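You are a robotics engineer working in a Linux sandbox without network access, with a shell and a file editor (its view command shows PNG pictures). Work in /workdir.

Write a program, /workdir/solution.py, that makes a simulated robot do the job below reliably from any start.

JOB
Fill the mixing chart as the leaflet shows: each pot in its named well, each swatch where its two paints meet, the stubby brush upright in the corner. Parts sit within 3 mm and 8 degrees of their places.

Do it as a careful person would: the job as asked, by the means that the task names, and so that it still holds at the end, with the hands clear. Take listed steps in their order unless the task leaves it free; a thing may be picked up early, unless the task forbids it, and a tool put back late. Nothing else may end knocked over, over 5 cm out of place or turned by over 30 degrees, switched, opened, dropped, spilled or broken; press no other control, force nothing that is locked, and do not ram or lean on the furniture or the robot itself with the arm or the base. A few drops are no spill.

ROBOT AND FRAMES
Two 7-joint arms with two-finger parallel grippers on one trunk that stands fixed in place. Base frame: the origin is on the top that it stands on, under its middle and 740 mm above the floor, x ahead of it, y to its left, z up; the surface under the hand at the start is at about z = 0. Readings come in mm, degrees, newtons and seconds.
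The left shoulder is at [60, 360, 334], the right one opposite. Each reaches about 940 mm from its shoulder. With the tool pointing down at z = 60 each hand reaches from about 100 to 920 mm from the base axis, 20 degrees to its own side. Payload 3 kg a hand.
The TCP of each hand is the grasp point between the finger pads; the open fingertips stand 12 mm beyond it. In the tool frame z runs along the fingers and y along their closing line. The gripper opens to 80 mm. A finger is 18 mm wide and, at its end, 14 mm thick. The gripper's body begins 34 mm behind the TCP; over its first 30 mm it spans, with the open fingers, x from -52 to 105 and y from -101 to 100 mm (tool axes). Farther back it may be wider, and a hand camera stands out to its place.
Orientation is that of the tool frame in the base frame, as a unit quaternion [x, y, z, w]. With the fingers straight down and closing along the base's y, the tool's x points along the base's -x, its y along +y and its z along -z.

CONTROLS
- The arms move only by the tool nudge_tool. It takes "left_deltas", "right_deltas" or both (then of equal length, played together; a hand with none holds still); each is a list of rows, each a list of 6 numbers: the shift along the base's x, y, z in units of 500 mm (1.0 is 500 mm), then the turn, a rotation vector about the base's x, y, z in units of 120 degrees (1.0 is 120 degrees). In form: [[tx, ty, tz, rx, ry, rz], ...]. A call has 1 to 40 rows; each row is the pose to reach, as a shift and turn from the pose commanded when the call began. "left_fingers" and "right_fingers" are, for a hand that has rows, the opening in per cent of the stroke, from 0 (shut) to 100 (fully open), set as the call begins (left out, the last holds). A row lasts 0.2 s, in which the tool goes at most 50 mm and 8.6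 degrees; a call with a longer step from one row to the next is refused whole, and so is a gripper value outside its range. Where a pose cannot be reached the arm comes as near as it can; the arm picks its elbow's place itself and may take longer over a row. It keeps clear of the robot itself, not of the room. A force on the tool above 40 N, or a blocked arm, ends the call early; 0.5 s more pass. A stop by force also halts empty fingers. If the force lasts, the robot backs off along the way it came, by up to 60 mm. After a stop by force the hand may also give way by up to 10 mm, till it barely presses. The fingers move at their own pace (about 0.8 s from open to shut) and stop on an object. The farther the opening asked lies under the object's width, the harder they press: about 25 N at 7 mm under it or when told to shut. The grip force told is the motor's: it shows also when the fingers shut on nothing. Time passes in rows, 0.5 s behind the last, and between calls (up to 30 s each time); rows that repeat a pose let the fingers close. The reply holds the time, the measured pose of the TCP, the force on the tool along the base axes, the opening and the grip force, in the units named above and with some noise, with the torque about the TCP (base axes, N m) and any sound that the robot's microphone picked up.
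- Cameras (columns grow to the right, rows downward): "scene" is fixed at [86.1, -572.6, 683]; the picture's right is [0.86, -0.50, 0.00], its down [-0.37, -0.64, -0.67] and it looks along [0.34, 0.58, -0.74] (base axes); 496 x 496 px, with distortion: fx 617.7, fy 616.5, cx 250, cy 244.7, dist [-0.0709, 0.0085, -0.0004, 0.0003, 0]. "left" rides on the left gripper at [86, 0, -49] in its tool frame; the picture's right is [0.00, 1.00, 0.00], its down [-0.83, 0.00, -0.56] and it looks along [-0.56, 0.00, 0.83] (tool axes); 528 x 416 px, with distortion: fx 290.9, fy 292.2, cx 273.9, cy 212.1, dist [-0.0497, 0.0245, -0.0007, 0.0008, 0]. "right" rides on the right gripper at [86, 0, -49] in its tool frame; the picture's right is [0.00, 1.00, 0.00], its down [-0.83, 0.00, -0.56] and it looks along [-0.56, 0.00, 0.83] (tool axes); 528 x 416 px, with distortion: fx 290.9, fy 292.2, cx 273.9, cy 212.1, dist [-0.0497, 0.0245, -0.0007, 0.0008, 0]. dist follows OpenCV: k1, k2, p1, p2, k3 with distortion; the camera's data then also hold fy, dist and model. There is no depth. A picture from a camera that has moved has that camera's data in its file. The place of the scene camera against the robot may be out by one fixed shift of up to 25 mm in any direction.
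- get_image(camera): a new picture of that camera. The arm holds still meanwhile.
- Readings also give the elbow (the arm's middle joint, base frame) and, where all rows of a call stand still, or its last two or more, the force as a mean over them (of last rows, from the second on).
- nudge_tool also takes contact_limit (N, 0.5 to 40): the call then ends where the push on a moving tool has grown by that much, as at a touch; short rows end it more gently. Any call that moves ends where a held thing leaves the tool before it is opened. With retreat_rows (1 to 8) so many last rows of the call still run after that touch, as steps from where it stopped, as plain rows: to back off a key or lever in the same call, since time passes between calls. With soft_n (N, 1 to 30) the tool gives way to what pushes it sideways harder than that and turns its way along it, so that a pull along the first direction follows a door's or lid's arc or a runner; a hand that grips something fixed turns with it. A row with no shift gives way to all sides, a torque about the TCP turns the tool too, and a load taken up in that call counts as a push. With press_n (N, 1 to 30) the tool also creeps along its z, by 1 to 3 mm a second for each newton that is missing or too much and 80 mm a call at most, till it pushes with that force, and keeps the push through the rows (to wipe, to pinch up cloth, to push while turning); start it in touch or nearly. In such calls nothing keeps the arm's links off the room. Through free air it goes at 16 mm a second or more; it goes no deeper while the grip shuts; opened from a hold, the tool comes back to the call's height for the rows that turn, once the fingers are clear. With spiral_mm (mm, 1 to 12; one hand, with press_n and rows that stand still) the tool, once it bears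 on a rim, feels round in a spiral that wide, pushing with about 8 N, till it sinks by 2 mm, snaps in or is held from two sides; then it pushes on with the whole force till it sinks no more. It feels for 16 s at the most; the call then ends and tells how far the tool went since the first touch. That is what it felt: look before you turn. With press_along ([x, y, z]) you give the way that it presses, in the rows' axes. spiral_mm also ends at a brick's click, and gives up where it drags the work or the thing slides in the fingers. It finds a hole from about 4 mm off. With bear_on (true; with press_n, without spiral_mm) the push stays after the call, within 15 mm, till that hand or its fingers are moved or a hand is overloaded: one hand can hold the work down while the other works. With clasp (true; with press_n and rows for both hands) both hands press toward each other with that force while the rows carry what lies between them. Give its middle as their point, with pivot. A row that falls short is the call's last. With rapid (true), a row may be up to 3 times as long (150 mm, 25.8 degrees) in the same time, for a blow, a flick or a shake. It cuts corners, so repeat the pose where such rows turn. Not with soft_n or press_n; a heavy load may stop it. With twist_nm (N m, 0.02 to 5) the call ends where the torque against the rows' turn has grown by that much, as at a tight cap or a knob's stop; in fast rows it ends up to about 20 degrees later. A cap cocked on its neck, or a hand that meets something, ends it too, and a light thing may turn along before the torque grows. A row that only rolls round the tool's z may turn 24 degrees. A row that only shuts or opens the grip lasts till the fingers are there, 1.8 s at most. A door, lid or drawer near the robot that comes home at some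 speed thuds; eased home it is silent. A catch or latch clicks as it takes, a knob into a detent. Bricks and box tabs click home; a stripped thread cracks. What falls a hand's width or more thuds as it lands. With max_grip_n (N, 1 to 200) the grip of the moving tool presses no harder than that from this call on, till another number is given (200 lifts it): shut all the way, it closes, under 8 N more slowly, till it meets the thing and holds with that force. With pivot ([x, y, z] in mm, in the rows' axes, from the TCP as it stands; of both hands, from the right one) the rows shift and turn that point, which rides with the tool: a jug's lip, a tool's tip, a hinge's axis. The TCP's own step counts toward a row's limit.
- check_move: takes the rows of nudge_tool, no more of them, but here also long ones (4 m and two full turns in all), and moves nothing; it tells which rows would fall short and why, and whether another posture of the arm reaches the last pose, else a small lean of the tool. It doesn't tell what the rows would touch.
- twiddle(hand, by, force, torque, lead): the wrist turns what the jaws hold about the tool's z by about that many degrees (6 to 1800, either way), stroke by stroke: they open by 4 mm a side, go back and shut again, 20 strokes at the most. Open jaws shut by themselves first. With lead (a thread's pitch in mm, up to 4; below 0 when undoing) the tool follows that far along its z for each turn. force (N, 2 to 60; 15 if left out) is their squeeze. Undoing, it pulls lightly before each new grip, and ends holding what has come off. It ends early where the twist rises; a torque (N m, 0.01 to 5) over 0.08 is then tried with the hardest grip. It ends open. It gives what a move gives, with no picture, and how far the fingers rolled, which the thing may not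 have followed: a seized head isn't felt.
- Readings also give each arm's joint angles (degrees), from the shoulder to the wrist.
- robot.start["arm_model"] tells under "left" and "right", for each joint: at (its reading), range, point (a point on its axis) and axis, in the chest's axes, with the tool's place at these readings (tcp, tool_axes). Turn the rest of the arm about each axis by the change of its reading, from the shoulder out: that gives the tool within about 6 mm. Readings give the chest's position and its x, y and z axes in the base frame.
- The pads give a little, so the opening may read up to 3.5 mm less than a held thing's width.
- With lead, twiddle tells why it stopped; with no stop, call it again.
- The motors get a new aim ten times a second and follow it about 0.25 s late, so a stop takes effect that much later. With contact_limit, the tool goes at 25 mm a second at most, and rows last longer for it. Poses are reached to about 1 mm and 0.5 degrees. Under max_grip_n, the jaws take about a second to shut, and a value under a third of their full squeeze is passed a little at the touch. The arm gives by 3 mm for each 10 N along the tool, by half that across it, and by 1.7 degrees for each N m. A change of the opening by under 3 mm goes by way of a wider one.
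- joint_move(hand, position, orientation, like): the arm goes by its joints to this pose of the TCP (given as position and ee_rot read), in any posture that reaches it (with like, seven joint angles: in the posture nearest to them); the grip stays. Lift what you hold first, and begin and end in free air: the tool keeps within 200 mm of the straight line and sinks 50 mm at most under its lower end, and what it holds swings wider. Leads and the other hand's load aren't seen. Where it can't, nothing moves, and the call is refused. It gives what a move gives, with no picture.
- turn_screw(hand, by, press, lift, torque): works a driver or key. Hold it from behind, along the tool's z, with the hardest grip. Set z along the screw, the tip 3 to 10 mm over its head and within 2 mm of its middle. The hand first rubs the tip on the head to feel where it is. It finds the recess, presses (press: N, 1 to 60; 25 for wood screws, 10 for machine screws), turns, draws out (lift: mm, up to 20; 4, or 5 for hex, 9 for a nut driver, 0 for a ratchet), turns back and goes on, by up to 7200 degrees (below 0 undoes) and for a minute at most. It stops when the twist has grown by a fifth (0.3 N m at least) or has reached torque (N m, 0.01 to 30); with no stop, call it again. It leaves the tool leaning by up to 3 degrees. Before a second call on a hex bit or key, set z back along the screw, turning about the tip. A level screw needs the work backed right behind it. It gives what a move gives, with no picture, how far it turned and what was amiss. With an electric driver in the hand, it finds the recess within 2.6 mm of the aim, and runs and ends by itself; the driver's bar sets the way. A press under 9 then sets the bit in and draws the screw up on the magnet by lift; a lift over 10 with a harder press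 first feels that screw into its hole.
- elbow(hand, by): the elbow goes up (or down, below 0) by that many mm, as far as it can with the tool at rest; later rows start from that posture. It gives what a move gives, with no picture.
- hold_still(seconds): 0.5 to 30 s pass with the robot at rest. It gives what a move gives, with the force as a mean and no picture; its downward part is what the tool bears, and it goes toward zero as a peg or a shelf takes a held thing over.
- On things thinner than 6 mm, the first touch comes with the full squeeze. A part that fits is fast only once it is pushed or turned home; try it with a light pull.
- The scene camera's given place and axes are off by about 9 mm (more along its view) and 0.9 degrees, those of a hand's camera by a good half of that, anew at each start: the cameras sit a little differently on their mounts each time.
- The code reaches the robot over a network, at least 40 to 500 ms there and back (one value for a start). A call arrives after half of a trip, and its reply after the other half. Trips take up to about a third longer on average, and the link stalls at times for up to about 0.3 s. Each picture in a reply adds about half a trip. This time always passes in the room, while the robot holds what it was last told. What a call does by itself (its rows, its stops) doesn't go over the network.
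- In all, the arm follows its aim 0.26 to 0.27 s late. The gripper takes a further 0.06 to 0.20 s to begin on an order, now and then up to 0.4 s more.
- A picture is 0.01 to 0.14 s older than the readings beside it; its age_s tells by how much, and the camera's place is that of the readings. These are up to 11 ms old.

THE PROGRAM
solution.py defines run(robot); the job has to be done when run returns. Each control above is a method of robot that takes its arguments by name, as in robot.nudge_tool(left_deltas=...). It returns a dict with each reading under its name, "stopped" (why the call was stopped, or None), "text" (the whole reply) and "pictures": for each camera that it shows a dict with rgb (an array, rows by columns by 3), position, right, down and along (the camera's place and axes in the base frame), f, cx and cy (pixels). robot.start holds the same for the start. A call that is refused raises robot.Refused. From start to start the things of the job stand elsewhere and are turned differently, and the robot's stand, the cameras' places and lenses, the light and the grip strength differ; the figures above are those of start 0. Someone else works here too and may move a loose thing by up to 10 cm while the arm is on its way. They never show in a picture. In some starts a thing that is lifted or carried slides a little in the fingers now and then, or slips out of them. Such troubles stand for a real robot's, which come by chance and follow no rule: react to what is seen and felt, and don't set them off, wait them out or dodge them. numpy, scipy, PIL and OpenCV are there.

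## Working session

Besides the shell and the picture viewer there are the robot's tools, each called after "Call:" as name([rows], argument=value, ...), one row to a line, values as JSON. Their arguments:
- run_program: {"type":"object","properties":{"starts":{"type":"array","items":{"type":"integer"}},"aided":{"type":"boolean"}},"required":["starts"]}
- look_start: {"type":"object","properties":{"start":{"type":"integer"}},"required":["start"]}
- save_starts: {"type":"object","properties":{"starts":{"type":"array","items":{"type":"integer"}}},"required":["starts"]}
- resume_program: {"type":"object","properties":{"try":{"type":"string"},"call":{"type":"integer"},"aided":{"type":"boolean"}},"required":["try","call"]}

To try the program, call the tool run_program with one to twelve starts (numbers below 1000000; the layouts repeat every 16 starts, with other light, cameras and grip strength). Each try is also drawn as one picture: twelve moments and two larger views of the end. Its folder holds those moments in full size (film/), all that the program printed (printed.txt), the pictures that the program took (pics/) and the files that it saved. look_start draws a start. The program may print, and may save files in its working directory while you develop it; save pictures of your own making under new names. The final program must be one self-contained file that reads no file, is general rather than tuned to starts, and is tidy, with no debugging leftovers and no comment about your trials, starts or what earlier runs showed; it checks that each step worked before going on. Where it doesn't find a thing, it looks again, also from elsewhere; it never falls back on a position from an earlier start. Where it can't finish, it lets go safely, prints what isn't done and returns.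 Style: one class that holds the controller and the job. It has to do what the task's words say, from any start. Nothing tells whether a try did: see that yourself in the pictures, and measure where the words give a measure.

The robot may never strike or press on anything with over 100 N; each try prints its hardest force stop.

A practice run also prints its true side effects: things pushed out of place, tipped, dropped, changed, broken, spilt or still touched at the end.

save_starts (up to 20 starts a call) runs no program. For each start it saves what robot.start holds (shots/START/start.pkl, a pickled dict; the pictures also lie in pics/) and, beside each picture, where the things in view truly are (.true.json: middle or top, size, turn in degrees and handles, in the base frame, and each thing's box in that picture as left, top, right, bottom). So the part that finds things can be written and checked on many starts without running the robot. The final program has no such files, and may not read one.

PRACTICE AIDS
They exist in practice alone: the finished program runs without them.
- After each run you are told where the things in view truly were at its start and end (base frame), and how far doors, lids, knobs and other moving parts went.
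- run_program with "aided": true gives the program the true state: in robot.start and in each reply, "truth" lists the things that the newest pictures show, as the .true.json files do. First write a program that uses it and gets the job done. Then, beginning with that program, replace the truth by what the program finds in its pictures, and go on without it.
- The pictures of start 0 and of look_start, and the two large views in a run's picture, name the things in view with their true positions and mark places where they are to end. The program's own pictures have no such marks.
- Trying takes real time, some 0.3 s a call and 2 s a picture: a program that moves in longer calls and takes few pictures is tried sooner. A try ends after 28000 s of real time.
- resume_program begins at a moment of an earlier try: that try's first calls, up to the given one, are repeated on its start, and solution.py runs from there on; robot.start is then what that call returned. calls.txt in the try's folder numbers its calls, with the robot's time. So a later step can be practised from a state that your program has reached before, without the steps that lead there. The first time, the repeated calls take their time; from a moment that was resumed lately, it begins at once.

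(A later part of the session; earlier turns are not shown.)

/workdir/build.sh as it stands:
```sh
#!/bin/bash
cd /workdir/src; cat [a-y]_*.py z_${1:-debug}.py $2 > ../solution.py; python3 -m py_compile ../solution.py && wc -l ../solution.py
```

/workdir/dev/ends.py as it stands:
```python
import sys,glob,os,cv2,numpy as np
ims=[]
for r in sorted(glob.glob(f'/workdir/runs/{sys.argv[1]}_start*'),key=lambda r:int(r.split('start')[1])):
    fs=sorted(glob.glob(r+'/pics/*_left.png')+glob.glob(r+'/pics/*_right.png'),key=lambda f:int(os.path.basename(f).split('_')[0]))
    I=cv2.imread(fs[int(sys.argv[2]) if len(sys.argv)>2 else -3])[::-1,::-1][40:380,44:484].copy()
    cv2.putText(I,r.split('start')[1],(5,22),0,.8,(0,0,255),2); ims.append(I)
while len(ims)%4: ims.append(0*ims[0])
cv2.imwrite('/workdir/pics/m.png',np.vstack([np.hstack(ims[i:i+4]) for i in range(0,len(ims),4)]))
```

View /workdir/pics/m.png

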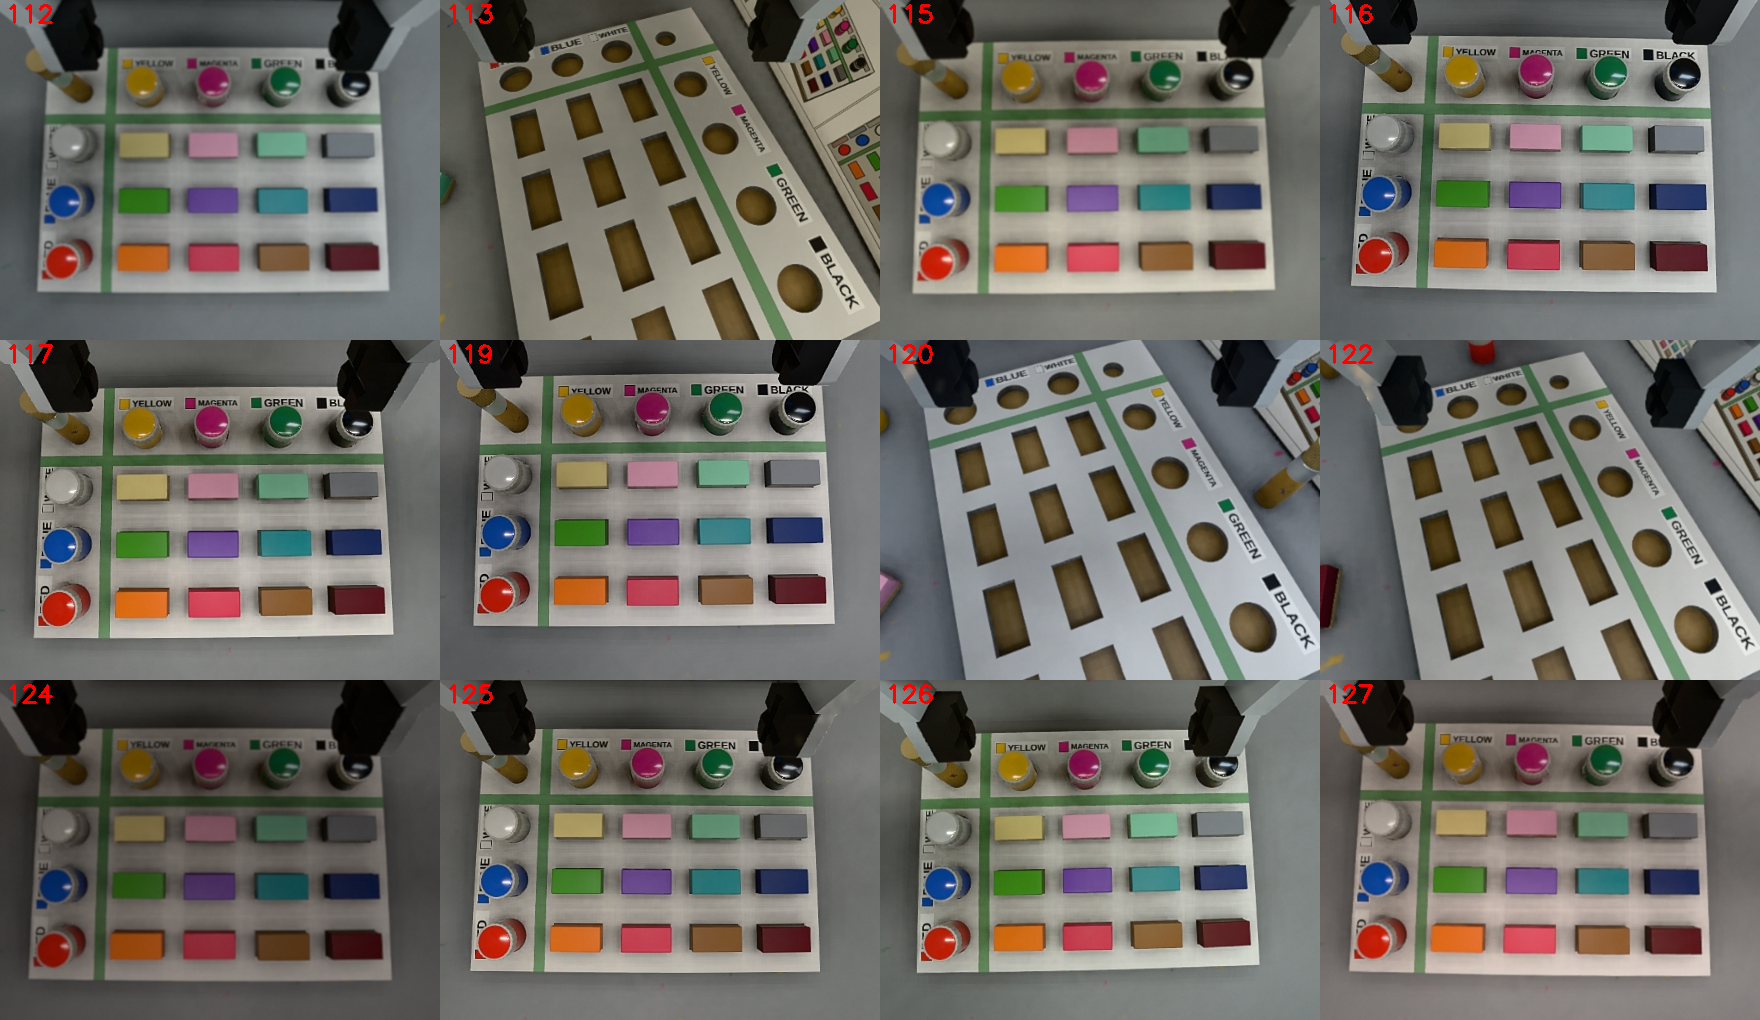

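```bash
cd /workdir; rm -rf dev/src_v6; cp -r src dev/src_v6; ./build.sh
```

```text
1454 ../solution.py
```

Call:
run_program(starts=[114,118,121,123,129,136,138,133,140,143,131,154])

```text
start 114: the program ran to its end; ended at 1205 s after 560 calls; force stops 0; side effects: none; picture: runs/022_start114/film.png
truly, at the start (base frame, mm): yellow sample pot middle [167.0, 170.0, 17.0], turned -55.0 degrees; magenta sample pot middle [402.0, 275.0, 17.0], turned -177.0 degrees; green sample pot middle [234.0, 402.0, 17.0], turned -90.0 degrees; black sample pot middle [301.0, 383.0, 17.0], turned -154.0 degrees; white sample pot middle [146.0, 68.0, 17.0], turned -118.0 degrees; blue sample pot middle [341.0, 275.0, 17.0], turned -106.0 degrees; red sample pot middle [394.0, 431.0, 17.0], turned -146.0 degrees; cream swatch middle [611.0, -152.0, 10.0], turned -104.0 degrees; pale pink swatch middle [144.0, -227.0, 10.0], turned 86.0 degrees; mint swatch middle [332.0, -170.0, 10.0], turned 70.0 degrees; grey swatch middle [147.0, -117.0, 10.0], turned 89.0 degrees; leaf green swatch middle [453.0, -355.0, 10.0], turned 23.0 degrees; violet swatch middle [268.0, -261.0, 10.0], turned 116.0 degrees; teal swatch middle [531.0, -243.0, 10.0], turned 74.0 degrees; navy swatch middle [253.0, -139.0, 10.0], turned 128.0 degrees; orange swatch middle [440.0, -180.0, 10.0], turned 88.0 degrees
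truly, at the end (base frame, mm): yellow sample pot middle [421.0, 132.0, 31.0], turned -85.0 degrees; magenta sample pot middle [421.0, 70.0, 31.0], turned 168.0 degrees; green sample pot middle [421.0, 8.0, 31.0], turned -44.0 degrees; black sample pot middle [421.0, -53.0, 31.0], turned 176.0 degrees; white sample pot middle [370.0, 194.0, 31.0], turned -148.0 degrees; blue sample pot middle [319.0, 194.0, 31.0], turned -107.0 degrees; red sample pot middle [269.0, 195.0, 31.0], turned -176.0 degrees; cream swatch middle [369.0, 132.0, 24.0], turned -90.0 degrees; pale pink swatch middle [369.0, 70.0, 24.0], turned -90.0 degrees; mint swatch middle [369.0, 8.0, 24.0], turned 90.0 degrees; grey swatch middle [369.0, -54.0, 24.0], turned 90.0 degrees; leaf green swatch middle [319.0, 132.0, 24.0], turned 90.0 degrees; violet swatch middle [319.0, 70.0, 24.0], turned 90.0 degrees; teal swatch middle [319.0, 8.0, 24.0], turned 90.0 degrees; navy swatch middle [319.0, -54.0, 24.0], turned 90.0 degrees; orange swatch middle [269.0, 132.0, 24.0], turned 90.0 degrees
The chart is complete.
calls 560 real 1985 MB 306 pecks 38 ['255:slid', '514:slid']

start 118: the program ran to its end; ended at 1192 s after 620 calls; force stops 0; side effects: none; picture: runs/022_start118/film.png
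truly, at the start (base frame, mm): yellow sample pot middle [512.0, 381.0, 17.0], turned -148.0 degrees; magenta sample pot middle [497.0, 71.0, 17.0], turned 177.0 degrees; green sample pot middle [373.0, 368.0, 17.0], turned 18.0 degrees; black sample pot middle [286.0, 447.0, 17.0], turned -39.0 degrees; white sample pot middle [427.0, 517.0, 17.0], turned 162.0 degrees; blue sample pot middle [165.0, 205.0, 17.0], turned 105.0 degrees; red sample pot middle [235.0, 340.0, 17.0], turned 107.0 degrees; cream swatch middle [255.0, -251.0, 10.0], turned -71.0 degrees; pale pink swatch middle [482.0, -358.0, 10.0], turned -37.0 degrees; mint swatch middle [362.0, -233.0, 10.0], turned -116.0 degrees; grey swatch middle [452.0, -220.0, 10.0], turned 105.0 degrees; leaf green swatch middle [627.0, -215.0, 10.0], turned 99.0 degrees; violet swatch middle [421.0, -277.0, 10.0], turned 15.0 degrees; teal swatch middle [275.0, -187.0, 10.0], turned 25.0 degrees; navy swatch middle [102.0, -33.0, 10.0], turned -120.0 degrees; orange swatch middle [302.0, -309.0, 10.0], turned 5.0 degrees
truly, at the end (base frame, mm): yellow sample pot middle [421.0, 131.0, 31.0], turned -176.0 degrees; magenta sample pot middle [421.0, 70.0, 31.0], turned 177.0 degrees; green sample pot middle [422.0, 9.0, 31.0], turned 3.0 degrees; black sample pot middle [422.0, -55.0, 31.0], turned -99.0 degrees; white sample pot middle [369.0, 195.0, 31.0], turned 117.0 degrees; blue sample pot middle [319.0, 195.0, 31.0], turned 90.0 degrees; red sample pot middle [269.0, 195.0, 31.0], turned 137.0 degrees; cream swatch middle [369.0, 132.0, 24.0], turned -90.0 degrees; pale pink swatch middle [369.0, 70.0, 24.0], turned 90.0 degrees; mint swatch middle [369.0, 8.0, 24.0], turned -90.0 degrees; grey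 swatch middle [369.0, -54.0, 24.0], turned 90.0 degrees; leaf green swatch middle [319.0, 132.0, 24.0], turned 90.0 degrees; violet swatch middle [319.0, 70.0, 24.0], turned 90.0 degrees; teal swatch middle [319.0, 8.0, 24.0], turned 90.0 degrees; navy swatch middle [319.0, -54.0, 24.0], turned 90.0 degrees; orange swatch middle [269.0, 132.0, 24.0], turned 90.0 degrees
The chart is complete.
calls 620 real 2008 MB 303 pecks 38 ['83:not where it was: yellow pot', 'seek yellow pot', '228:right arm refuses way', '508:fingers got no hold of brown', 'seek brown']

start 121: the program ran to its end; ended at 1053 s after 564 calls; force stops 0; side effects: none; picture: runs/022_start121/film.png
truly, at the start (base frame, mm): yellow sample pot middle [111.0, 239.0, 17.0], turned 110.0 degrees; magenta sample pot middle [184.0, 324.0, 17.0], turned -120.0 degrees; green sample pot middle [516.0, 225.0, 17.0], turned -17.0 degrees; black sample pot middle [317.0, 561.0, 17.0], turned -66.0 degrees; white sample pot middle [439.0, 414.0, 17.0], turned -174.0 degrees; blue sample pot middle [289.0, 425.0, 17.0], turned 116.0 degrees; cream swatch middle [204.0, -196.0, 10.0], turned 123.0 degrees; pale pink swatch middle [363.0, -48.0, 10.0], turned -132.0 degrees; mint swatch middle [503.0, -76.0, 10.0], turned -63.0 degrees; grey swatch middle [235.0, -301.0, 10.0], turned 78.0 degrees; leaf green swatch middle [300.0, -241.0, 10.0], turned -29.0 degrees; violet swatch middle [448.0, -331.0, 10.0], turned -176.0 degrees; teal swatch middle [393.0, -233.0, 10.0], turned -81.0 degrees; navy swatch middle [527.0, -186.0, 10.0], turned -109.0 degrees; orange swatch middle [462.0, -216.0, 10.0], turned -160.0 degrees; crimson swatch middle [310.0, -114.0, 10.0], turned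 105.0 degrees
truly, at the end (base frame, mm): yellow sample pot middle [421.0, 232.0, 31.0], turned 154.0 degrees; magenta sample pot middle [422.0, 170.0, 31.0], turned -120.0 degrees; green sample pot middle [421.0, 108.0, 31.0], turned -32.0 degrees; black sample pot middle [421.0, 46.0, 31.0], turned -140.0 degrees; white sample pot middle [369.0, 296.0, 31.0], turned -143.0 degrees; blue sample pot middle [319.0, 295.0, 31.0], turned 86.0 degrees; red sample pot middle [269.0, 295.0, 31.0], turned -31.0 degrees; cream swatch middle [369.0, 232.0, 24.0], turned 90.0 degrees; pale pink swatch middle [369.0, 170.0, 24.0], turned -90.0 degrees; mint swatch middle [369.0, 108.0, 24.0], turned -90.0 degrees; grey swatch middle [369.0, 46.0, 24.0], turned -89.0 degrees; leaf green swatch middle [319.0, 232.0, 24.0], turned -90.0 degrees; violet swatch middle [319.0, 170.0, 24.0], turned -90.0 degrees; teal swatch middle [319.0, 108.0, 24.0], turned -90.0 degrees; navy swatch middle [319.0, 46.0, 24.0], turned -90.0 degrees; orange swatch middle [269.0, 231.0, 24.0], turned -90.0 degrees
The chart is complete.
calls 564 real 2061 MB 303 pecks 44 ['111:fingers got no hold of magenta pot', 'seek magenta pot']

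start 123: the program ran to its end; ended at 1110 s after 531 calls; force stops 0; side effects: none; picture: runs/022_start123/film.png
truly, at the start (base frame, mm): yellow sample pot middle [395.0, 444.0, 17.0], turned 179.0 degrees; magenta sample pot middle [259.0, 485.0, 17.0], turned -126.0 degrees; green sample pot middle [503.0, 115.0, 17.0], turned -19.0 degrees; black sample pot middle [175.0, 434.0, 17.0], turned -88.0 degrees; white sample pot middle [432.0, 517.0, 17.0], turned -104.0 degrees; blue sample pot middle [423.0, 659.0, 17.0], turned -139.0 degrees; red sample pot middle [553.0, 446.0, 17.0], turned 21.0 degrees; cream swatch middle [379.0, -25.0, 10.0], turned 172.0 degrees; pale pink swatch middle [287.0, -67.0, 10.0], turned 165.0 degrees; mint swatch middle [470.0, -93.0, 10.0], turned -7.0 degrees; grey swatch middle [170.0, 172.0, 10.0], turned -59.0 degrees; leaf green swatch middle [505.0, -304.0, 10.0], turned 114.0 degrees; violet swatch middle [404.0, -111.0, 10.0], turned 68.0 degrees; teal swatch middle [192.0, -146.0, 10.0], turned -100.0 degrees; navy swatch middle [287.0, -153.0, 10.0], turned 17.0 degrees; orange swatch middle [325.0, -265.0, 10.0], turned -166.0 degrees
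truly, at the end (base frame, mm): yellow sample pot middle [421.0, 231.0, 31.0], turned 148.0 degrees; magenta sample pot middle [422.0, 170.0, 31.0], turned 175.0 degrees; green sample pot middle [422.0, 108.0, 31.0], turned -18.0 degrees; black sample pot middle [421.0, 46.0, 31.0], turned -103.0 degrees; white sample pot middle [369.0, 295.0, 31.0], turned -131.0 degrees; blue sample pot middle [319.0, 295.0, 31.0], turned -111.0 degrees; red sample pot middle [270.0, 295.0, 31.0], turned -57.0 degrees; cream swatch middle [369.0, 232.0, 24.0], turned -90.0 degrees; pale pink swatch middle [369.0, 170.0, 24.0], turned 90.0 degrees; mint swatch middle [369.0, 107.0, 24.0], turned 90.0 degrees; grey swatch middle [369.0, 45.0, 24.0], turned -90.0 degrees; leaf green swatch middle [319.0, 231.0, 24.0], turned 90.0 degrees; violet swatch middle [320.0, 170.0, 24.0], turned 90.0 degrees; teal swatch middle [319.0, 108.0, 24.0], turned -90.0 degrees; navy swatch middle [319.0, 45.0, 24.0], turned 90.0 degrees; orange swatch middle [269.0, 232.0, 24.0], turned 90.0 degrees
The chart is complete.
calls 531 real 2079 MB 305 pecks 37 ['160:not where it was: white pot', 'seek white pot', '196:fingers got no hold of blue pot', 'seek blue pot', '450:slid']

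start 129: the program ran to its end; ended at 2010 s after 928 calls; force stops 0; side effects: none; picture: runs/022_start129/film.png
truly, at the start (base frame, mm): yellow sample pot middle [356.0, 554.0, 17.0], turned -5.0 degrees; magenta sample pot middle [355.0, 632.0, 17.0], turned -5.0 degrees; black sample pot middle [393.0, 462.0, 17.0], turned 178.0 degrees; white sample pot middle [298.0, 474.0, 17.0], turned -131.0 degrees; blue sample pot middle [464.0, 467.0, 17.0], turned -79.0 degrees; red sample pot middle [175.0, 585.0, 17.0], turned 115.0 degrees; cream swatch middle [134.0, -92.0, 10.0], turned -41.0 degrees; pale pink swatch middle [397.0, -307.0, 10.0], turned 25.0 degrees; mint swatch middle [172.0, 222.0, 10.0], turned 149.0 degrees; grey swatch middle [82.0, 78.0, 10.0], turned 160.0 degrees; leaf green swatch middle [528.0, -257.0, 10.0], turned 62.0 degrees; violet swatch middle [487.0, -346.0, 10.0], turned 71.0 degrees; teal swatch middle [303.0, -44.0, 10.0], turned -138.0 degrees; navy swatch middle [166.0, 23.0, 10.0], turned 42.0 degrees; orange swatch middle [275.0, -240.0, 10.0], turned -120.0 degrees; crimson swatch middle [478.0, -57.0, 10.0], turned 47.0 degrees
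truly, at the end (base frame, mm): yellow sample pot middle [421.0, 230.0, 31.0], turned -64.0 degrees; magenta sample pot middle [422.0, 168.0, 31.0], turned -80.0 degrees; green sample pot middle [422.0, 107.0, 31.0], turned 5.0 degrees; black sample pot middle [423.0, 44.0, 31.0], turned 118.0 degrees; white sample pot middle [367.0, 293.0, 31.0], turned -175.0 degrees; blue sample pot middle [318.0, 293.0, 31.0], turned -108.0 degrees; red sample pot middle [268.0, 292.0, 31.0], turned 152.0 degrees; cream swatch middle [369.0, 230.0, 24.0], turned 90.0 degrees; pale pink swatch middle [370.0, 167.0, 24.0], turned 91.0 degrees; mint swatch middle [370.0, 106.0, 24.0], turned 91.0 degrees; grey swatch middle [371.0, 44.0, 24.0], turned 91.0 degrees; leaf green swatch middle [318.0, 230.0, 24.0], turned 90.0 degrees; violet swatch middle [320.0, 167.0, 24.0], turned 91.0 degrees; teal swatch middle [320.0, 105.0, 24.0], turned -90.0 degrees; navy swatch middle [321.0, 43.0, 24.0], turned -90.0 degrees; orange swatch middle [268.0, 228.0, 24.0], turned -89.0 degrees
The chart is complete.
calls 928 real 3269 MB 307 pecks 36 ['216:red pot slipped out of fingers', 'seek red pot', '258:board is not where it was', '283:board is not where it was', '308:board is not where it was', '333:board is not where it was', '358:board is not where it was', '383:board is not where it was', '408:board is not where it was', '433:board is not where it was', '458:board is not where it was', '483:board is not where it was', '508:board is not where it was', '541:board is not where it was']

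start 136: the program ran to its end; ended at 1041 s after 583 calls; force stops 0; side effects: none; picture: runs/022_start136/film.png
truly, at the start (base frame, mm): yellow sample pot middle [178.0, 182.0, 17.0], turned -34.0 degrees; magenta sample pot middle [453.0, 267.0, 17.0], turned 77.0 degrees; green sample pot middle [428.0, 437.0, 17.0], turned 35.0 degrees; black sample pot middle [273.0, 351.0, 17.0], turned 110.0 degrees; white sample pot middle [549.0, 271.0, 17.0], turned -107.0 degrees; blue sample pot middle [263.0, 416.0, 17.0], turned 3.0 degrees; red sample pot middle [340.0, 283.0, 17.0], turned 101.0 degrees; cream swatch middle [125.0, -239.0, 10.0], turned 88.0 degrees; pale pink swatch middle [171.0, 4.0, 10.0], turned 44.0 degrees; mint swatch middle [470.0, -430.0, 10.0], turned 76.0 degrees; grey swatch middle [586.0, -261.0, 10.0], turned -39.0 degrees; leaf green swatch middle [401.0, -370.0, 10.0], turned -83.0 degrees; violet swatch middle [264.0, -185.0, 10.0], turned 8.0 degrees; teal swatch middle [516.0, -222.0, 10.0], turned 9.0 degrees; navy swatch middle [259.0, -508.0, 10.0], turned -76.0 degrees; orange swatch middle [160.0, -163.0, 10.0], turned -92.0 degrees
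truly, at the end (base frame, mm): yellow sample pot middle [420.0, 83.0, 31.0], turned -64.0 degrees; magenta sample pot middle [421.0, 21.0, 31.0], turned 47.0 degrees; green sample pot middle [422.0, -41.0, 31.0], turned -11.0 degrees; black sample pot middle [421.0, -103.0, 31.0], turned 65.0 degrees; white sample pot middle [368.0, 146.0, 31.0], turned -136.0 degrees; blue sample pot middle [318.0, 147.0, 31.0], turned -87.0 degrees; red sample pot middle [268.0, 146.0, 31.0], turned 101.0 degrees; cream swatch middle [368.0, 83.0, 24.0], turned 90.0 degrees; pale pink swatch middle [369.0, 21.0, 24.0], turned 90.0 degrees; mint swatch middle [368.0, -40.0, 24.0], turned 90.0 degrees; grey swatch middle [369.0, -103.0, 24.0], turned 90.0 degrees; leaf green swatch middle [318.0, 83.0, 24.0], turned -90.0 degrees; violet swatch middle [318.0, 21.0, 24.0], turned 90.0 degrees; teal swatch middle [319.0, -41.0, 24.0], turned 90.0 degrees; navy swatch middle [319.0, -103.0, 24.0], turned 91.0 degrees; orange swatch middle [268.0, 83.0, 24.0], turned -90.0 degrees
The chart is complete.
calls 583 real 1885 MB 307 pecks 36 ['125:fingers got no hold of green pot', 'seek green pot']

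start 138: the program ran to its end; ended at 1277 s after 555 calls; force stops 0; side effects: none; picture: runs/022_start138/film.png
truly, at the start (base frame, mm): yellow sample pot middle [275.0, 535.0, 17.0], turned 74.0 degrees; magenta sample pot middle [488.0, 647.0, 17.0], turned -65.0 degrees; green sample pot middle [466.0, 499.0, 17.0], turned -92.0 degrees; white sample pot middle [238.0, 604.0, 17.0], turned -19.0 degrees; blue sample pot middle [403.0, 442.0, 17.0], turned 166.0 degrees; red sample pot middle [363.0, 387.0, 17.0], turned 40.0 degrees; cream swatch middle [182.0, 3.0, 10.0], turned -165.0 degrees; pale pink swatch middle [102.0, -54.0, 10.0], turned -14.0 degrees; mint swatch middle [369.0, -206.0, 10.0], turned -153.0 degrees; grey swatch middle [512.0, -192.0, 10.0], turned -106.0 degrees; leaf green swatch middle [498.0, -93.0, 10.0], turned 117.0 degrees; violet swatch middle [265.0, -70.0, 10.0], turned 121.0 degrees; teal swatch middle [352.0, -52.0, 10.0], turned 177.0 degrees; navy swatch middle [41.0, -149.0, 10.0], turned -49.0 degrees; orange swatch middle [360.0, -289.0, 10.0], turned 171.0 degrees; crimson swatch middle [328.0, -343.0, 10.0], turned 99.0 degrees
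truly, at the end (base frame, mm): yellow sample pot middle [420.0, 231.0, 31.0], turned -7.0 degrees; magenta sample pot middle [419.0, 169.0, 31.0], turned -125.0 degrees; green sample pot middle [420.0, 106.0, 31.0], turned -152.0 degrees; black sample pot middle [420.0, 44.0, 31.0], turned -146.0 degrees; white sample pot middle [368.0, 293.0, 31.0], turned -79.0 degrees; blue sample pot middle [318.0, 294.0, 31.0], turned 135.0 degrees; red sample pot middle [269.0, 294.0, 31.0], turned 11.0 degrees; cream swatch middle [368.0, 230.0, 24.0], turned 89.0 degrees; pale pink swatch middle [368.0, 168.0, 24.0], turned -90.0 degrees; mint swatch middle [368.0, 106.0, 24.0], turned -90.0 degrees; grey swatch middle [368.0, 44.0, 24.0], turned -90.0 degrees; leaf green swatch middle [318.0, 231.0, 24.0], turned 90.0 degrees; violet swatch middle [318.0, 169.0, 24.0], turned 90.0 degrees; teal swatch middle [318.0, 106.0, 24.0], turned -90.0 degrees; navy swatch middle [317.0, 45.0, 24.0], turned 90.0 degrees; orange swatch middle [268.0, 231.0, 24.0], turned -90.0 degrees
The chart is complete.
calls 555 real 2165 MB 302 pecks 43 ['80:not where it was: yellow pot', 'seek yellow pot', '393:no clear way for arm', '399:no clear way for arm', '405:left arm refuses way']

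start 133: the program ran to its end; ended at 2095 s after 971 calls; force stops 0; side effects: none; picture: runs/022_start133/film.png
truly, at the start (base frame, mm): yellow sample pot middle [411.0, 387.0, 17.0], turned -154.0 degrees; magenta sample pot middle [185.0, 271.0, 17.0], turned 53.0 degrees; green sample pot middle [212.0, 410.0, 17.0], turned 144.0 degrees; black sample pot middle [292.0, 367.0, 17.0], turned -46.0 degrees; white sample pot middle [508.0, 276.0, 17.0], turned -77.0 degrees; blue sample pot middle [488.0, 350.0, 17.0], turned -24.0 degrees; red sample pot middle [589.0, 376.0, 17.0], turned 150.0 degrees; cream swatch middle [489.0, -201.0, 10.0], turned 180.0 degrees; pale pink swatch middle [240.0, -221.0, 10.0], turned -171.0 degrees; mint swatch middle [380.0, -86.0, 10.0], turned 6.0 degrees; grey swatch middle [448.0, -306.0, 10.0], turned 61.0 degrees; leaf green swatch middle [282.0, -99.0, 10.0], turned 61.0 degrees; violet swatch middle [239.0, -359.0, 10.0], turned -69.0 degrees; teal swatch middle [435.0, -418.0, 10.0], turned -166.0 degrees; navy swatch middle [298.0, -309.0, 10.0], turned -51.0 degrees; orange swatch middle [148.0, -42.0, 10.0], turned -145.0 degrees
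truly, at the end (base frame, mm): yellow sample pot middle [415.0, 178.0, 31.0], turned -81.0 degrees; magenta sample pot middle [414.0, 117.0, 31.0], turned 152.0 degrees; green sample pot middle [413.0, 55.0, 31.0], turned 100.0 degrees; black sample pot middle [411.0, -7.0, 31.0], turned -76.0 degrees; white sample pot middle [365.0, 243.0, 31.0], turned -64.0 degrees; blue sample pot middle [314.0, 245.0, 31.0], turned -173.0 degrees; red sample pot middle [265.0, 246.0, 31.0], turned 104.0 degrees; cream swatch middle [363.0, 180.0, 24.0], turned -91.0 degrees; pale pink swatch middle [362.0, 119.0, 24.0], turned -91.0 degrees; mint swatch middle [361.0, 57.0, 24.0], turned 89.0 degrees; grey swatch middle [359.0, -5.0, 24.0], turned 89.0 degrees; leaf green swatch middle [314.0, 182.0, 24.0], turned 89.0 degrees; violet swatch middle [312.0, 119.0, 24.0], turned -91.0 degrees; teal swatch middle [310.0, 57.0, 24.0], turned -91.0 degrees; navy swatch middle [309.0, -4.0, 24.0], turned -92.0 degrees; orange swatch middle [263.0, 182.0, 24.0], turned -91.0 degrees
The chart is complete.
calls 971 real 3596 MB 306 pecks 52 ['104:slid', '107:yellow pot slipped out of fingers', 'seek yellow pot', '163:right arm refuses way', '171:fingers got no hold of magenta pot', 'seek magenta pot', '193:right arm refuses way', '202:right arm refuses way', '297:slid', '299:blue pot slipped out of fingers', 'seek blue pot', '322:slid', '336:not where it was: magenta pot, blu', 'seek magenta pot']

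start 140: the program ran to its end; ended at 1138 s after 628 calls; force stops 0; side effects: none; picture: runs/022_start140/film.png
truly, at the start (base frame, mm): yellow sample pot middle [93.0, 185.0, 17.0], turned 49.0 degrees; magenta sample pot middle [658.0, 288.0, 17.0], turned 54.0 degrees; green sample pot middle [504.0, 419.0, 17.0], turned -124.0 degrees; black sample pot middle [463.0, 311.0, 17.0], turned 159.0 degrees; white sample pot middle [388.0, 278.0, 17.0], turned 68.0 degrees; blue sample pot middle [308.0, 270.0, 17.0], turned -29.0 degrees; red sample pot middle [175.0, 149.0, 17.0], turned -64.0 degrees; cream swatch middle [103.0, -16.0, 10.0], turned 50.0 degrees; pale pink swatch middle [267.0, -176.0, 10.0], turned -164.0 degrees; mint swatch middle [141.0, -73.0, 10.0], turned -176.0 degrees; grey swatch middle [348.0, -238.0, 10.0], turned 155.0 degrees; leaf green swatch middle [338.0, -171.0, 10.0], turned 16.0 degrees; violet swatch middle [189.0, 37.0, 10.0], turned 144.0 degrees; teal swatch middle [432.0, -138.0, 10.0], turned -139.0 degrees; navy swatch middle [405.0, -337.0, 10.0], turned 82.0 degrees; orange swatch middle [220.0, -258.0, 10.0], turned -23.0 degrees
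truly, at the end (base frame, mm): yellow sample pot middle [421.0, 132.0, 31.0], turned 16.0 degrees; magenta sample pot middle [421.0, 71.0, 31.0], turned -127.0 degrees; green sample pot middle [420.0, 8.0, 31.0], turned -169.0 degrees; black sample pot middle [421.0, -54.0, 31.0], turned 114.0 degrees; white sample pot middle [369.0, 195.0, 31.0], turned 68.0 degrees; blue sample pot middle [320.0, 195.0, 31.0], turned -31.0 degrees; red sample pot middle [268.0, 196.0, 31.0], turned -79.0 degrees; cream swatch middle [369.0, 132.0, 24.0], turned -90.0 degrees; pale pink swatch middle [369.0, 70.0, 24.0], turned -90.0 degrees; mint swatch middle [369.0, 8.0, 24.0], turned -90.0 degrees; grey swatch middle [369.0, -53.0, 24.0], turned 90.0 degrees; leaf green swatch middle [319.0, 132.0, 24.0], turned 90.0 degrees; violet swatch middle [319.0, 70.0, 24.0], turned 90.0 degrees; teal swatch middle [319.0, 8.0, 24.0], turned -90.0 degrees; navy swatch middle [319.0, -54.0, 24.0], turned 90.0 degrees; orange swatch middle [269.0, 132.0, 24.0], turned 90.0 degrees
The chart is complete.
calls 628 real 2066 MB 308 pecks 47 ['87:right arm refuses way', '94:right arm refuses way', '100:not where it was: yellow pot', 'seek yellow pot', '192:black pot slipped out of fingers', 'seek black pot', '458:slid', '588:no clear way for arm']

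start 143: the program ran to its end; ended at 1362 s after 719 calls; force stops 0; side effects: none; picture: runs/022_start143/film.png
truly, at the start (base frame, mm): yellow sample pot middle [115.0, 176.0, 17.0], turned -84.0 degrees; magenta sample pot middle [459.0, 504.0, 17.0], turned 77.0 degrees; green sample pot middle [283.0, 471.0, 17.0], turned -175.0 degrees; black sample pot middle [565.0, 411.0, 17.0], turned -98.0 degrees; white sample pot middle [478.0, 390.0, 17.0], turned -141.0 degrees; blue sample pot middle [348.0, 521.0, 17.0], turned 146.0 degrees; red sample pot middle [187.0, 194.0, 17.0], turned -119.0 degrees; cream swatch middle [190.0, -70.0, 10.0], turned -6.0 degrees; pale pink swatch middle [502.0, 111.0, 10.0], turned 96.0 degrees; mint swatch middle [441.0, -380.0, 10.0], turned -105.0 degrees; grey swatch middle [363.0, -116.0, 10.0], turned -141.0 degrees; leaf green swatch middle [334.0, -235.0, 10.0], turned -148.0 degrees; violet swatch middle [268.0, -97.0, 10.0], turned -3.0 degrees; teal swatch middle [512.0, -303.0, 10.0], turned -101.0 degrees; navy swatch middle [420.0, -314.0, 10.0], turned 65.0 degrees; orange swatch middle [579.0, -201.0, 10.0], turned 103.0 degrees
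truly, at the end (base frame, mm): yellow sample pot middle [421.0, 182.0, 31.0], turned -114.0 degrees; magenta sample pot middle [421.0, 120.0, 31.0], turned 16.0 degrees; green sample pot middle [421.0, 57.0, 31.0], turned 140.0 degrees; black sample pot middle [422.0, -4.0, 31.0], turned -143.0 degrees; white sample pot middle [370.0, 244.0, 31.0], turned -171.0 degrees; blue sample pot middle [319.0, 246.0, 31.0], turned 84.0 degrees; red sample pot middle [269.0, 246.0, 31.0], turned -119.0 degrees; cream swatch middle [369.0, 183.0, 24.0], turned 90.0 degrees; pale pink swatch middle [369.0, 120.0, 24.0], turned 90.0 degrees; mint swatch middle [369.0, 58.0, 24.0], turned -90.0 degrees; grey swatch middle [369.0, -4.0, 24.0], turned -90.0 degrees; leaf green swatch middle [319.0, 182.0, 24.0], turned -90.0 degrees; violet swatch middle [319.0, 120.0, 24.0], turned 90.0 degrees; teal swatch middle [319.0, 58.0, 24.0], turned -90.0 degrees; navy swatch middle [319.0, -4.0, 24.0], turned 90.0 degrees; orange swatch middle [269.0, 182.0, 24.0], turned 90.0 degrees
The chart is complete.
calls 719 real 2927 MB 305 pecks 35 ['130:green pot slipped out of fingers', 'seek green pot', 'seek green pot', '268:not where it was: blue pot', 'seek blue pot', '368:pale pink slipped out of fingers', 'seek pale pink', '529:slid']

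start 131: the program ran to its end; ended at 1247 s after 631 calls; force stops 0; side effects: none; picture: runs/022_start131/film.png
truly, at the start (base frame, mm): yellow sample pot middle [319.0, 410.0, 17.0], turned -165.0 degrees; magenta sample pot middle [576.0, 388.0, 17.0], turned -171.0 degrees; black sample pot middle [298.0, 354.0, 17.0], turned 47.0 degrees; white sample pot middle [449.0, 372.0, 17.0], turned 12.0 degrees; blue sample pot middle [221.0, 285.0, 17.0], turned 45.0 degrees; red sample pot middle [359.0, 296.0, 17.0], turned -131.0 degrees; cream swatch middle [256.0, -155.0, 10.0], turned -131.0 degrees; pale pink swatch middle [110.0, 65.0, 10.0], turned 47.0 degrees; mint swatch middle [209.0, -335.0, 10.0], turned 28.0 degrees; grey swatch middle [453.0, 95.0, 10.0], turned -43.0 degrees; leaf green swatch middle [332.0, -183.0, 10.0], turned 53.0 degrees; violet swatch middle [476.0, -338.0, 10.0], turned 119.0 degrees; teal swatch middle [381.0, -249.0, 10.0], turned -104.0 degrees; navy swatch middle [192.0, -212.0, 10.0], turned 98.0 degrees; orange swatch middle [345.0, -319.0, 10.0], turned 130.0 degrees; crimson swatch middle [314.0, -249.0, 10.0], turned 48.0 degrees
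truly, at the end (base frame, mm): yellow sample pot middle [371.0, 131.0, 31.0], turned 150.0 degrees; magenta sample pot middle [371.0, 71.0, 31.0], turned 146.0 degrees; green sample pot middle [371.0, 8.0, 31.0], turned 95.0 degrees; black sample pot middle [371.0, -54.0, 31.0], turned 17.0 degrees; white sample pot middle [320.0, 196.0, 31.0], turned 11.0 degrees; blue sample pot middle [270.0, 195.0, 31.0], turned -33.0 degrees; red sample pot middle [219.0, 195.0, 31.0], turned -116.0 degrees; cream swatch middle [319.0, 132.0, 24.0], turned -90.0 degrees; pale pink swatch middle [319.0, 70.0, 24.0], turned 90.0 degrees; mint swatch middle [319.0, 7.0, 24.0], turned 90.0 degrees; grey swatch middle [319.0, -54.0, 24.0], turned -90.0 degrees; leaf green swatch middle [269.0, 131.0, 24.0], turned 91.0 degrees; violet swatch middle [269.0, 70.0, 24.0], turned -90.0 degrees; teal swatch middle [270.0, 7.0, 24.0], turned -90.0 degrees; navy swatch middle [269.0, -54.0, 24.0], turned 90.0 degrees; orange swatch middle [219.0, 132.0, 24.0], turned 90.0 degrees
The chart is complete.
calls 631 real 2319 MB 308 pecks 42 ['108:magenta pot slipped out of fingers', 'seek magenta pot', '196:right arm refuses way', '205:right arm refuses way', '312:slid', '327:unsure', '508:brown slipped out of fingers', 'seek brown', '545:maroon slipped out of fingers', 'seek maroon']

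start 154: the program ran to its end; ended at 1400 s after 681 calls; force stops 0; side effects: none; picture: runs/022_start154/film.png
truly, at the start (base frame, mm): magenta sample pot middle [488.0, 647.0, 17.0], turned -65.0 degrees; green sample pot middle [466.0, 499.0, 17.0], turned -92.0 degrees; blue sample pot middle [403.0, 442.0, 17.0], turned 166.0 degrees; red sample pot middle [363.0, 387.0, 17.0], turned 40.0 degrees; cream swatch middle [182.0, 3.0, 10.0], turned -165.0 degrees; pale pink swatch middle [102.0, -54.0, 10.0], turned -14.0 degrees; mint swatch middle [369.0, -206.0, 10.0], turned -153.0 degrees; grey swatch middle [512.0, -192.0, 10.0], turned -106.0 degrees; leaf green swatch middle [498.0, -93.0, 10.0], turned 117.0 degrees; violet swatch middle [265.0, -70.0, 10.0], turned 121.0 degrees; teal swatch middle [352.0, -52.0, 10.0], turned 177.0 degrees; navy swatch middle [41.0, -149.0, 10.0], turned -49.0 degrees; orange swatch middle [360.0, -289.0, 10.0], turned 171.0 degrees; crimson swatch middle [328.0, -343.0, 10.0], turned 99.0 degrees; brown swatch middle [437.0, -45.0, 10.0], turned -48.0 degrees; maroon swatch middle [169.0, 161.0, 10.0], turned -103.0 degrees
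truly, at the end (base frame, mm): yellow sample pot middle [421.0, 232.0, 31.0], turned 14.0 degrees; magenta sample pot middle [421.0, 169.0, 31.0], turned -116.0 degrees; green sample pot middle [421.0, 108.0, 31.0], turned -153.0 degrees; black sample pot middle [420.0, 46.0, 31.0], turned 154.0 degrees; white sample pot middle [369.0, 294.0, 31.0], turned -23.0 degrees; blue sample pot middle [319.0, 295.0, 31.0], turned 135.0 degrees; red sample pot middle [270.0, 295.0, 31.0], turned 10.0 degrees; cream swatch middle [370.0, 231.0, 24.0], turned 90.0 degrees; pale pink swatch middle [369.0, 169.0, 24.0], turned -90.0 degrees; mint swatch middle [370.0, 107.0, 24.0], turned -90.0 degrees; grey swatch middle [369.0, 45.0, 24.0], turned -90.0 degrees; leaf green swatch middle [319.0, 232.0, 24.0], turned 90.0 degrees; violet swatch middle [319.0, 170.0, 24.0], turned 90.0 degrees; teal swatch middle [320.0, 107.0, 24.0], turned -90.0 degrees; navy swatch middle [319.0, 46.0, 24.0], turned 90.0 degrees; orange swatch middle [269.0, 232.0, 24.0], turned -90.0 degrees
The chart is complete.
calls 681 real 2615 MB 302 pecks 41 ['106:magenta pot slipped out of fingers', 'seek magenta pot', '229:white pot slipped out of fingers', 'seek white pot', 'seek white pot', '481:teal slipped out of fingers', 'seek teal', '515:no clear way for arm', '517:no clear way for arm', '524:left arm refuses way', '528:no clear way for arm', '542:slid']
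```

```bash
cd /workdir; python3 dev/ends.py 022; awk '$1>=205 && $1<=310' runs/022_start129/log.txt | grep -v -E "  jm|  sl|fingers [0-9]|  track" | cut -c1-190 | head -70; grep -c "board is not" runs/022_start129/log.txt;  awk '$1>=505 && $1<=620' runs/022_start129/log.txt | grep -E "TROUBLE|PLAN|BOARD|INSERT" | cut -c1-190
```

```text
 206  424.8  1007   look left 40
 206  424.8  1009 BOARD [0.1  0.12 0.02] 0.77 dz 0.16
 206  424.8  1009 TRACK blue pot seated ok [-0.26 -0.46  0.   -0.    0.   -0.  ] sup 0.76
 206  424.8  1044 PLAN red pot [175. 583.  17.] [ 0. -0.  1.] ('left', '[175.3 583.5  26. ] y60 t28', 46, 'final', False)
 211  439.1  1052   look left 41
 211  439.1  1053 TRACK red pot loose ok [-0.15 -0.38  0.   -0.    0.   -0.  ] sup 0.90
 216  448.7  1059 SLIP nudge_tool red pot [174.8 584.4  76. ] y60 t28 None
 216  448.7  1059 TROUBLE the red pot slipped out of the fingers 
 217  449.5  1060 SEEK red pot
 221  454.0  1065   look left 42
 224  457.4  1071   look left 43
 227  463.7  1081   look left 44
 227  463.7  1081 BOARD [0. 0. 0.] 0.45 dz -0.06
 227  463.7  1084 SCAN (0.45,) {} {} missing ['red pot']
 227  463.7  1091 SCAN (0.25,) {'tumbled': True} {'red pot': ([219.0, 573.0, 15.0], -0.0)} missing []
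 227  463.7  1114 PLAN red pot [219. 573.  15.] [-1.  0. -0.] ('left', '[218.9 572.8  17.5] y-16 t40', 46, 'layover', False)
 231  488.3  1126   look left 45
 231  488.3  1127 TRACK red pot loose ok [ 0.01 -0.17 -0.   -0.   -0.   -0.81] sup 0.66
 236  494.5  1135 REFUSED joint_move left ('[242.1 578.4  72.8] y-137 t-28', array([[ -48.,    6.,   -1.,  158.,   -4.,   45., -182.]]), 'arm', array([56.]), 'hand', array([182.])) it found 
 240  502.8  1144   look left 46
 240  502.8  1147 GAUGE red pot ok [ 5.2 -2.5 -0.8 -0.1  1.4 -0.1] 0.59
 246  511.2  1154   look left 47
 246  511.2  1155 TRACK red pot loose ok [ 5.09  7.53 -0.    0.    0.   -0.  ] sup 0.83
 246  511.2  1194 PLAN red pot [251. 586.  17.] [-0. -0.  1.] ('left', '[250.8 586.   26. ] y43 t28', 46, 'final', False)
 250  529.0  1202   look left 48
 250  529.0  1202 TRACK red pot loose ok [-0.44  0.22  0.   -0.    0.    0.  ] sup 0.90
 258  540.6  1215   look left 49
 258  540.6  1218 GAUGE red pot ok [-0.7  0.4  0.   0.2 -0.1  0. ] 0.78
 258  540.6  1219 BOARD [0. 0. 0.] 0.49 dz 0.03
 258  540.6  1219 TROUBLE the board is not where it was 
 261  545.5  1230   look left 50
 261  545.5  1233 GAUGE red pot ok [ 0.3  0.4 -0.1 -0.1  0.1  0. ] 0.86
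 267  553.9  1240   look left 51
 267  553.9  1240 TRACK red pot loose ok [ 0.4   0.25 -0.   -0.    0.   -0.  ] sup 0.89
 271  560.6  1247   look right 52
 271  560.6  1323 PLAN red pot [301. 486.  17.] [0. 0. 1.] ('left', '[300.5 486.1  26. ] y30 t28', 46, 'final', False)
 276  598.0  1342   look left 53
 276  598.0  1342 TRACK red pot loose ok [-0.02 -0.25  0.   -0.    0.    0.  ] sup 0.90
 283  607.9  1352   look left 54
 283  607.9  1353 GAUGE red pot ok [-0.8  0.6  0.   0.2  0.   0. ] 0.79
 283  607.9  1353 BOARD [0. 0. 0.] 0.48 dz 0.17
 283  607.9  1353 TROUBLE the board is not where it was 
 286  612.1  1359   look left 55
 286  612.1  1359 GAUGE red pot ok [ 0.3  0.5 -0.  -0.2  0.1 -0. ] 0.88
 292  620.3  1368   look left 56
 292  620.3  1368 TRACK red pot loose ok [-0.09  0.11  0.   -0.    0.    0.  ] sup 0.89
 296  627.1  1375   look right 57
 296  627.1  1447 PLAN red pot [300. 486.  18.] [0. 0. 1.] ('left', '[299.5 486.4  26. ] y30 t28', 46, 'final', False)
 301  663.0  1463   look left 58
 301  663.0  1464 TRACK red pot loose ok [ 0.3  -0.51  0.   -0.    0.    0.  ] sup 0.90
 308  673.1  1472   look left 59
 308  673.1  1473 GAUGE red pot ok [-0.7  0.2  0.1  0.3 -0.1 -0. ] 0.77
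 308  673.1  1474 BOARD [0. 0. 0.] 0.48 dz -0.00
 308  673.1  1474 TROUBLE the board is not where it was 
12
 508 1207.5  2455 BOARD [0. 0. 0.] 0.49 dz 0.01
 508 1207.5  2455 TROUBLE the board is not where it was 
 521 1226.6  2507 PLAN red pot [300. 486.  18.] [-0.  0.  1.] ('left', '[299.6 486.2  26. ] y30 t28', 46, 'final', False)
 533 1274.1  2531 BOARD [ 0.03 -0.05  0.02] 0.51 dz 0.15
 537 1281.4  2536 INSERT red pot left True 2 [0.2  0.09 0.05] [267.5 295.1  40.3] y-15 t28
 541 1285.1  2540 BOARD [0. 0. 0.] 0.49 dz 0.07
 541 1285.1  2540 TROUBLE the board is not where it was 
 545 1291.6  2581 PLAN cream swatch [134. -92.  10.] [-0. -0.  1.] ('left', '[134.5 -92.3  21.5] y140 t0', 38, 'final', False)
 561 1343.4  2607 BOARD [ 1.22 -0.64  0.02] 0.82 dz -0.04
 567 1352.8  2613 INSERT cream swatch left True 3 [-1.39  0.06 -0.58] [368.1 232.   37. ] y-90 t0
 571 1356.7  2616 BOARD [-0.14 -0.04 -0.03] 0.79 dz 0.04
 571 1356.7  2619 PLAN pale pink swatch [ 398. -307.   10.] [0. 0. 1.] ('right', '[ 397.6 -307.    21.5] y25 t0', 38, 'final', False)
 585 1379.8  2634 BOARD [-0.49  1.23  0.03] 0.92 dz -0.14
 589 1387.0  2640 INSERT pale pink swatch right True 2 [0.1  0.12 0.19] [368.7 171.6  37. ] y90 t-1
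 593 1390.7  2643 BOARD [-0.11 -0.   -0.  ] 0.91 dz 0.28
 593 1390.7  2647 PLAN mint swatch [172. 221.  10.] [ 0. -0.  1.] ('right', '[171.9 221.3  21.5] y149 t0', 38, 'final', False)
 604 1408.2  2660 BOARD [-0.01  0.21 -0.01] 0.89 dz 0.16
 608 1415.5  2666 INSERT mint swatch right True 2 [-0.46 -0.23  0.46] [368.7 108.3  35.3] y90 t1
 612 1419.5  2670 BOARD [-0.25 -0.13  0.01] 0.87 dz 0.27
 612 1419.5  2678 PLAN grey swatch [83. 77. 10.] [-0. -0.  1.] ('right', '[82.6 77.1 24.3] y-110 t-28', 60, 'layover', False)
```

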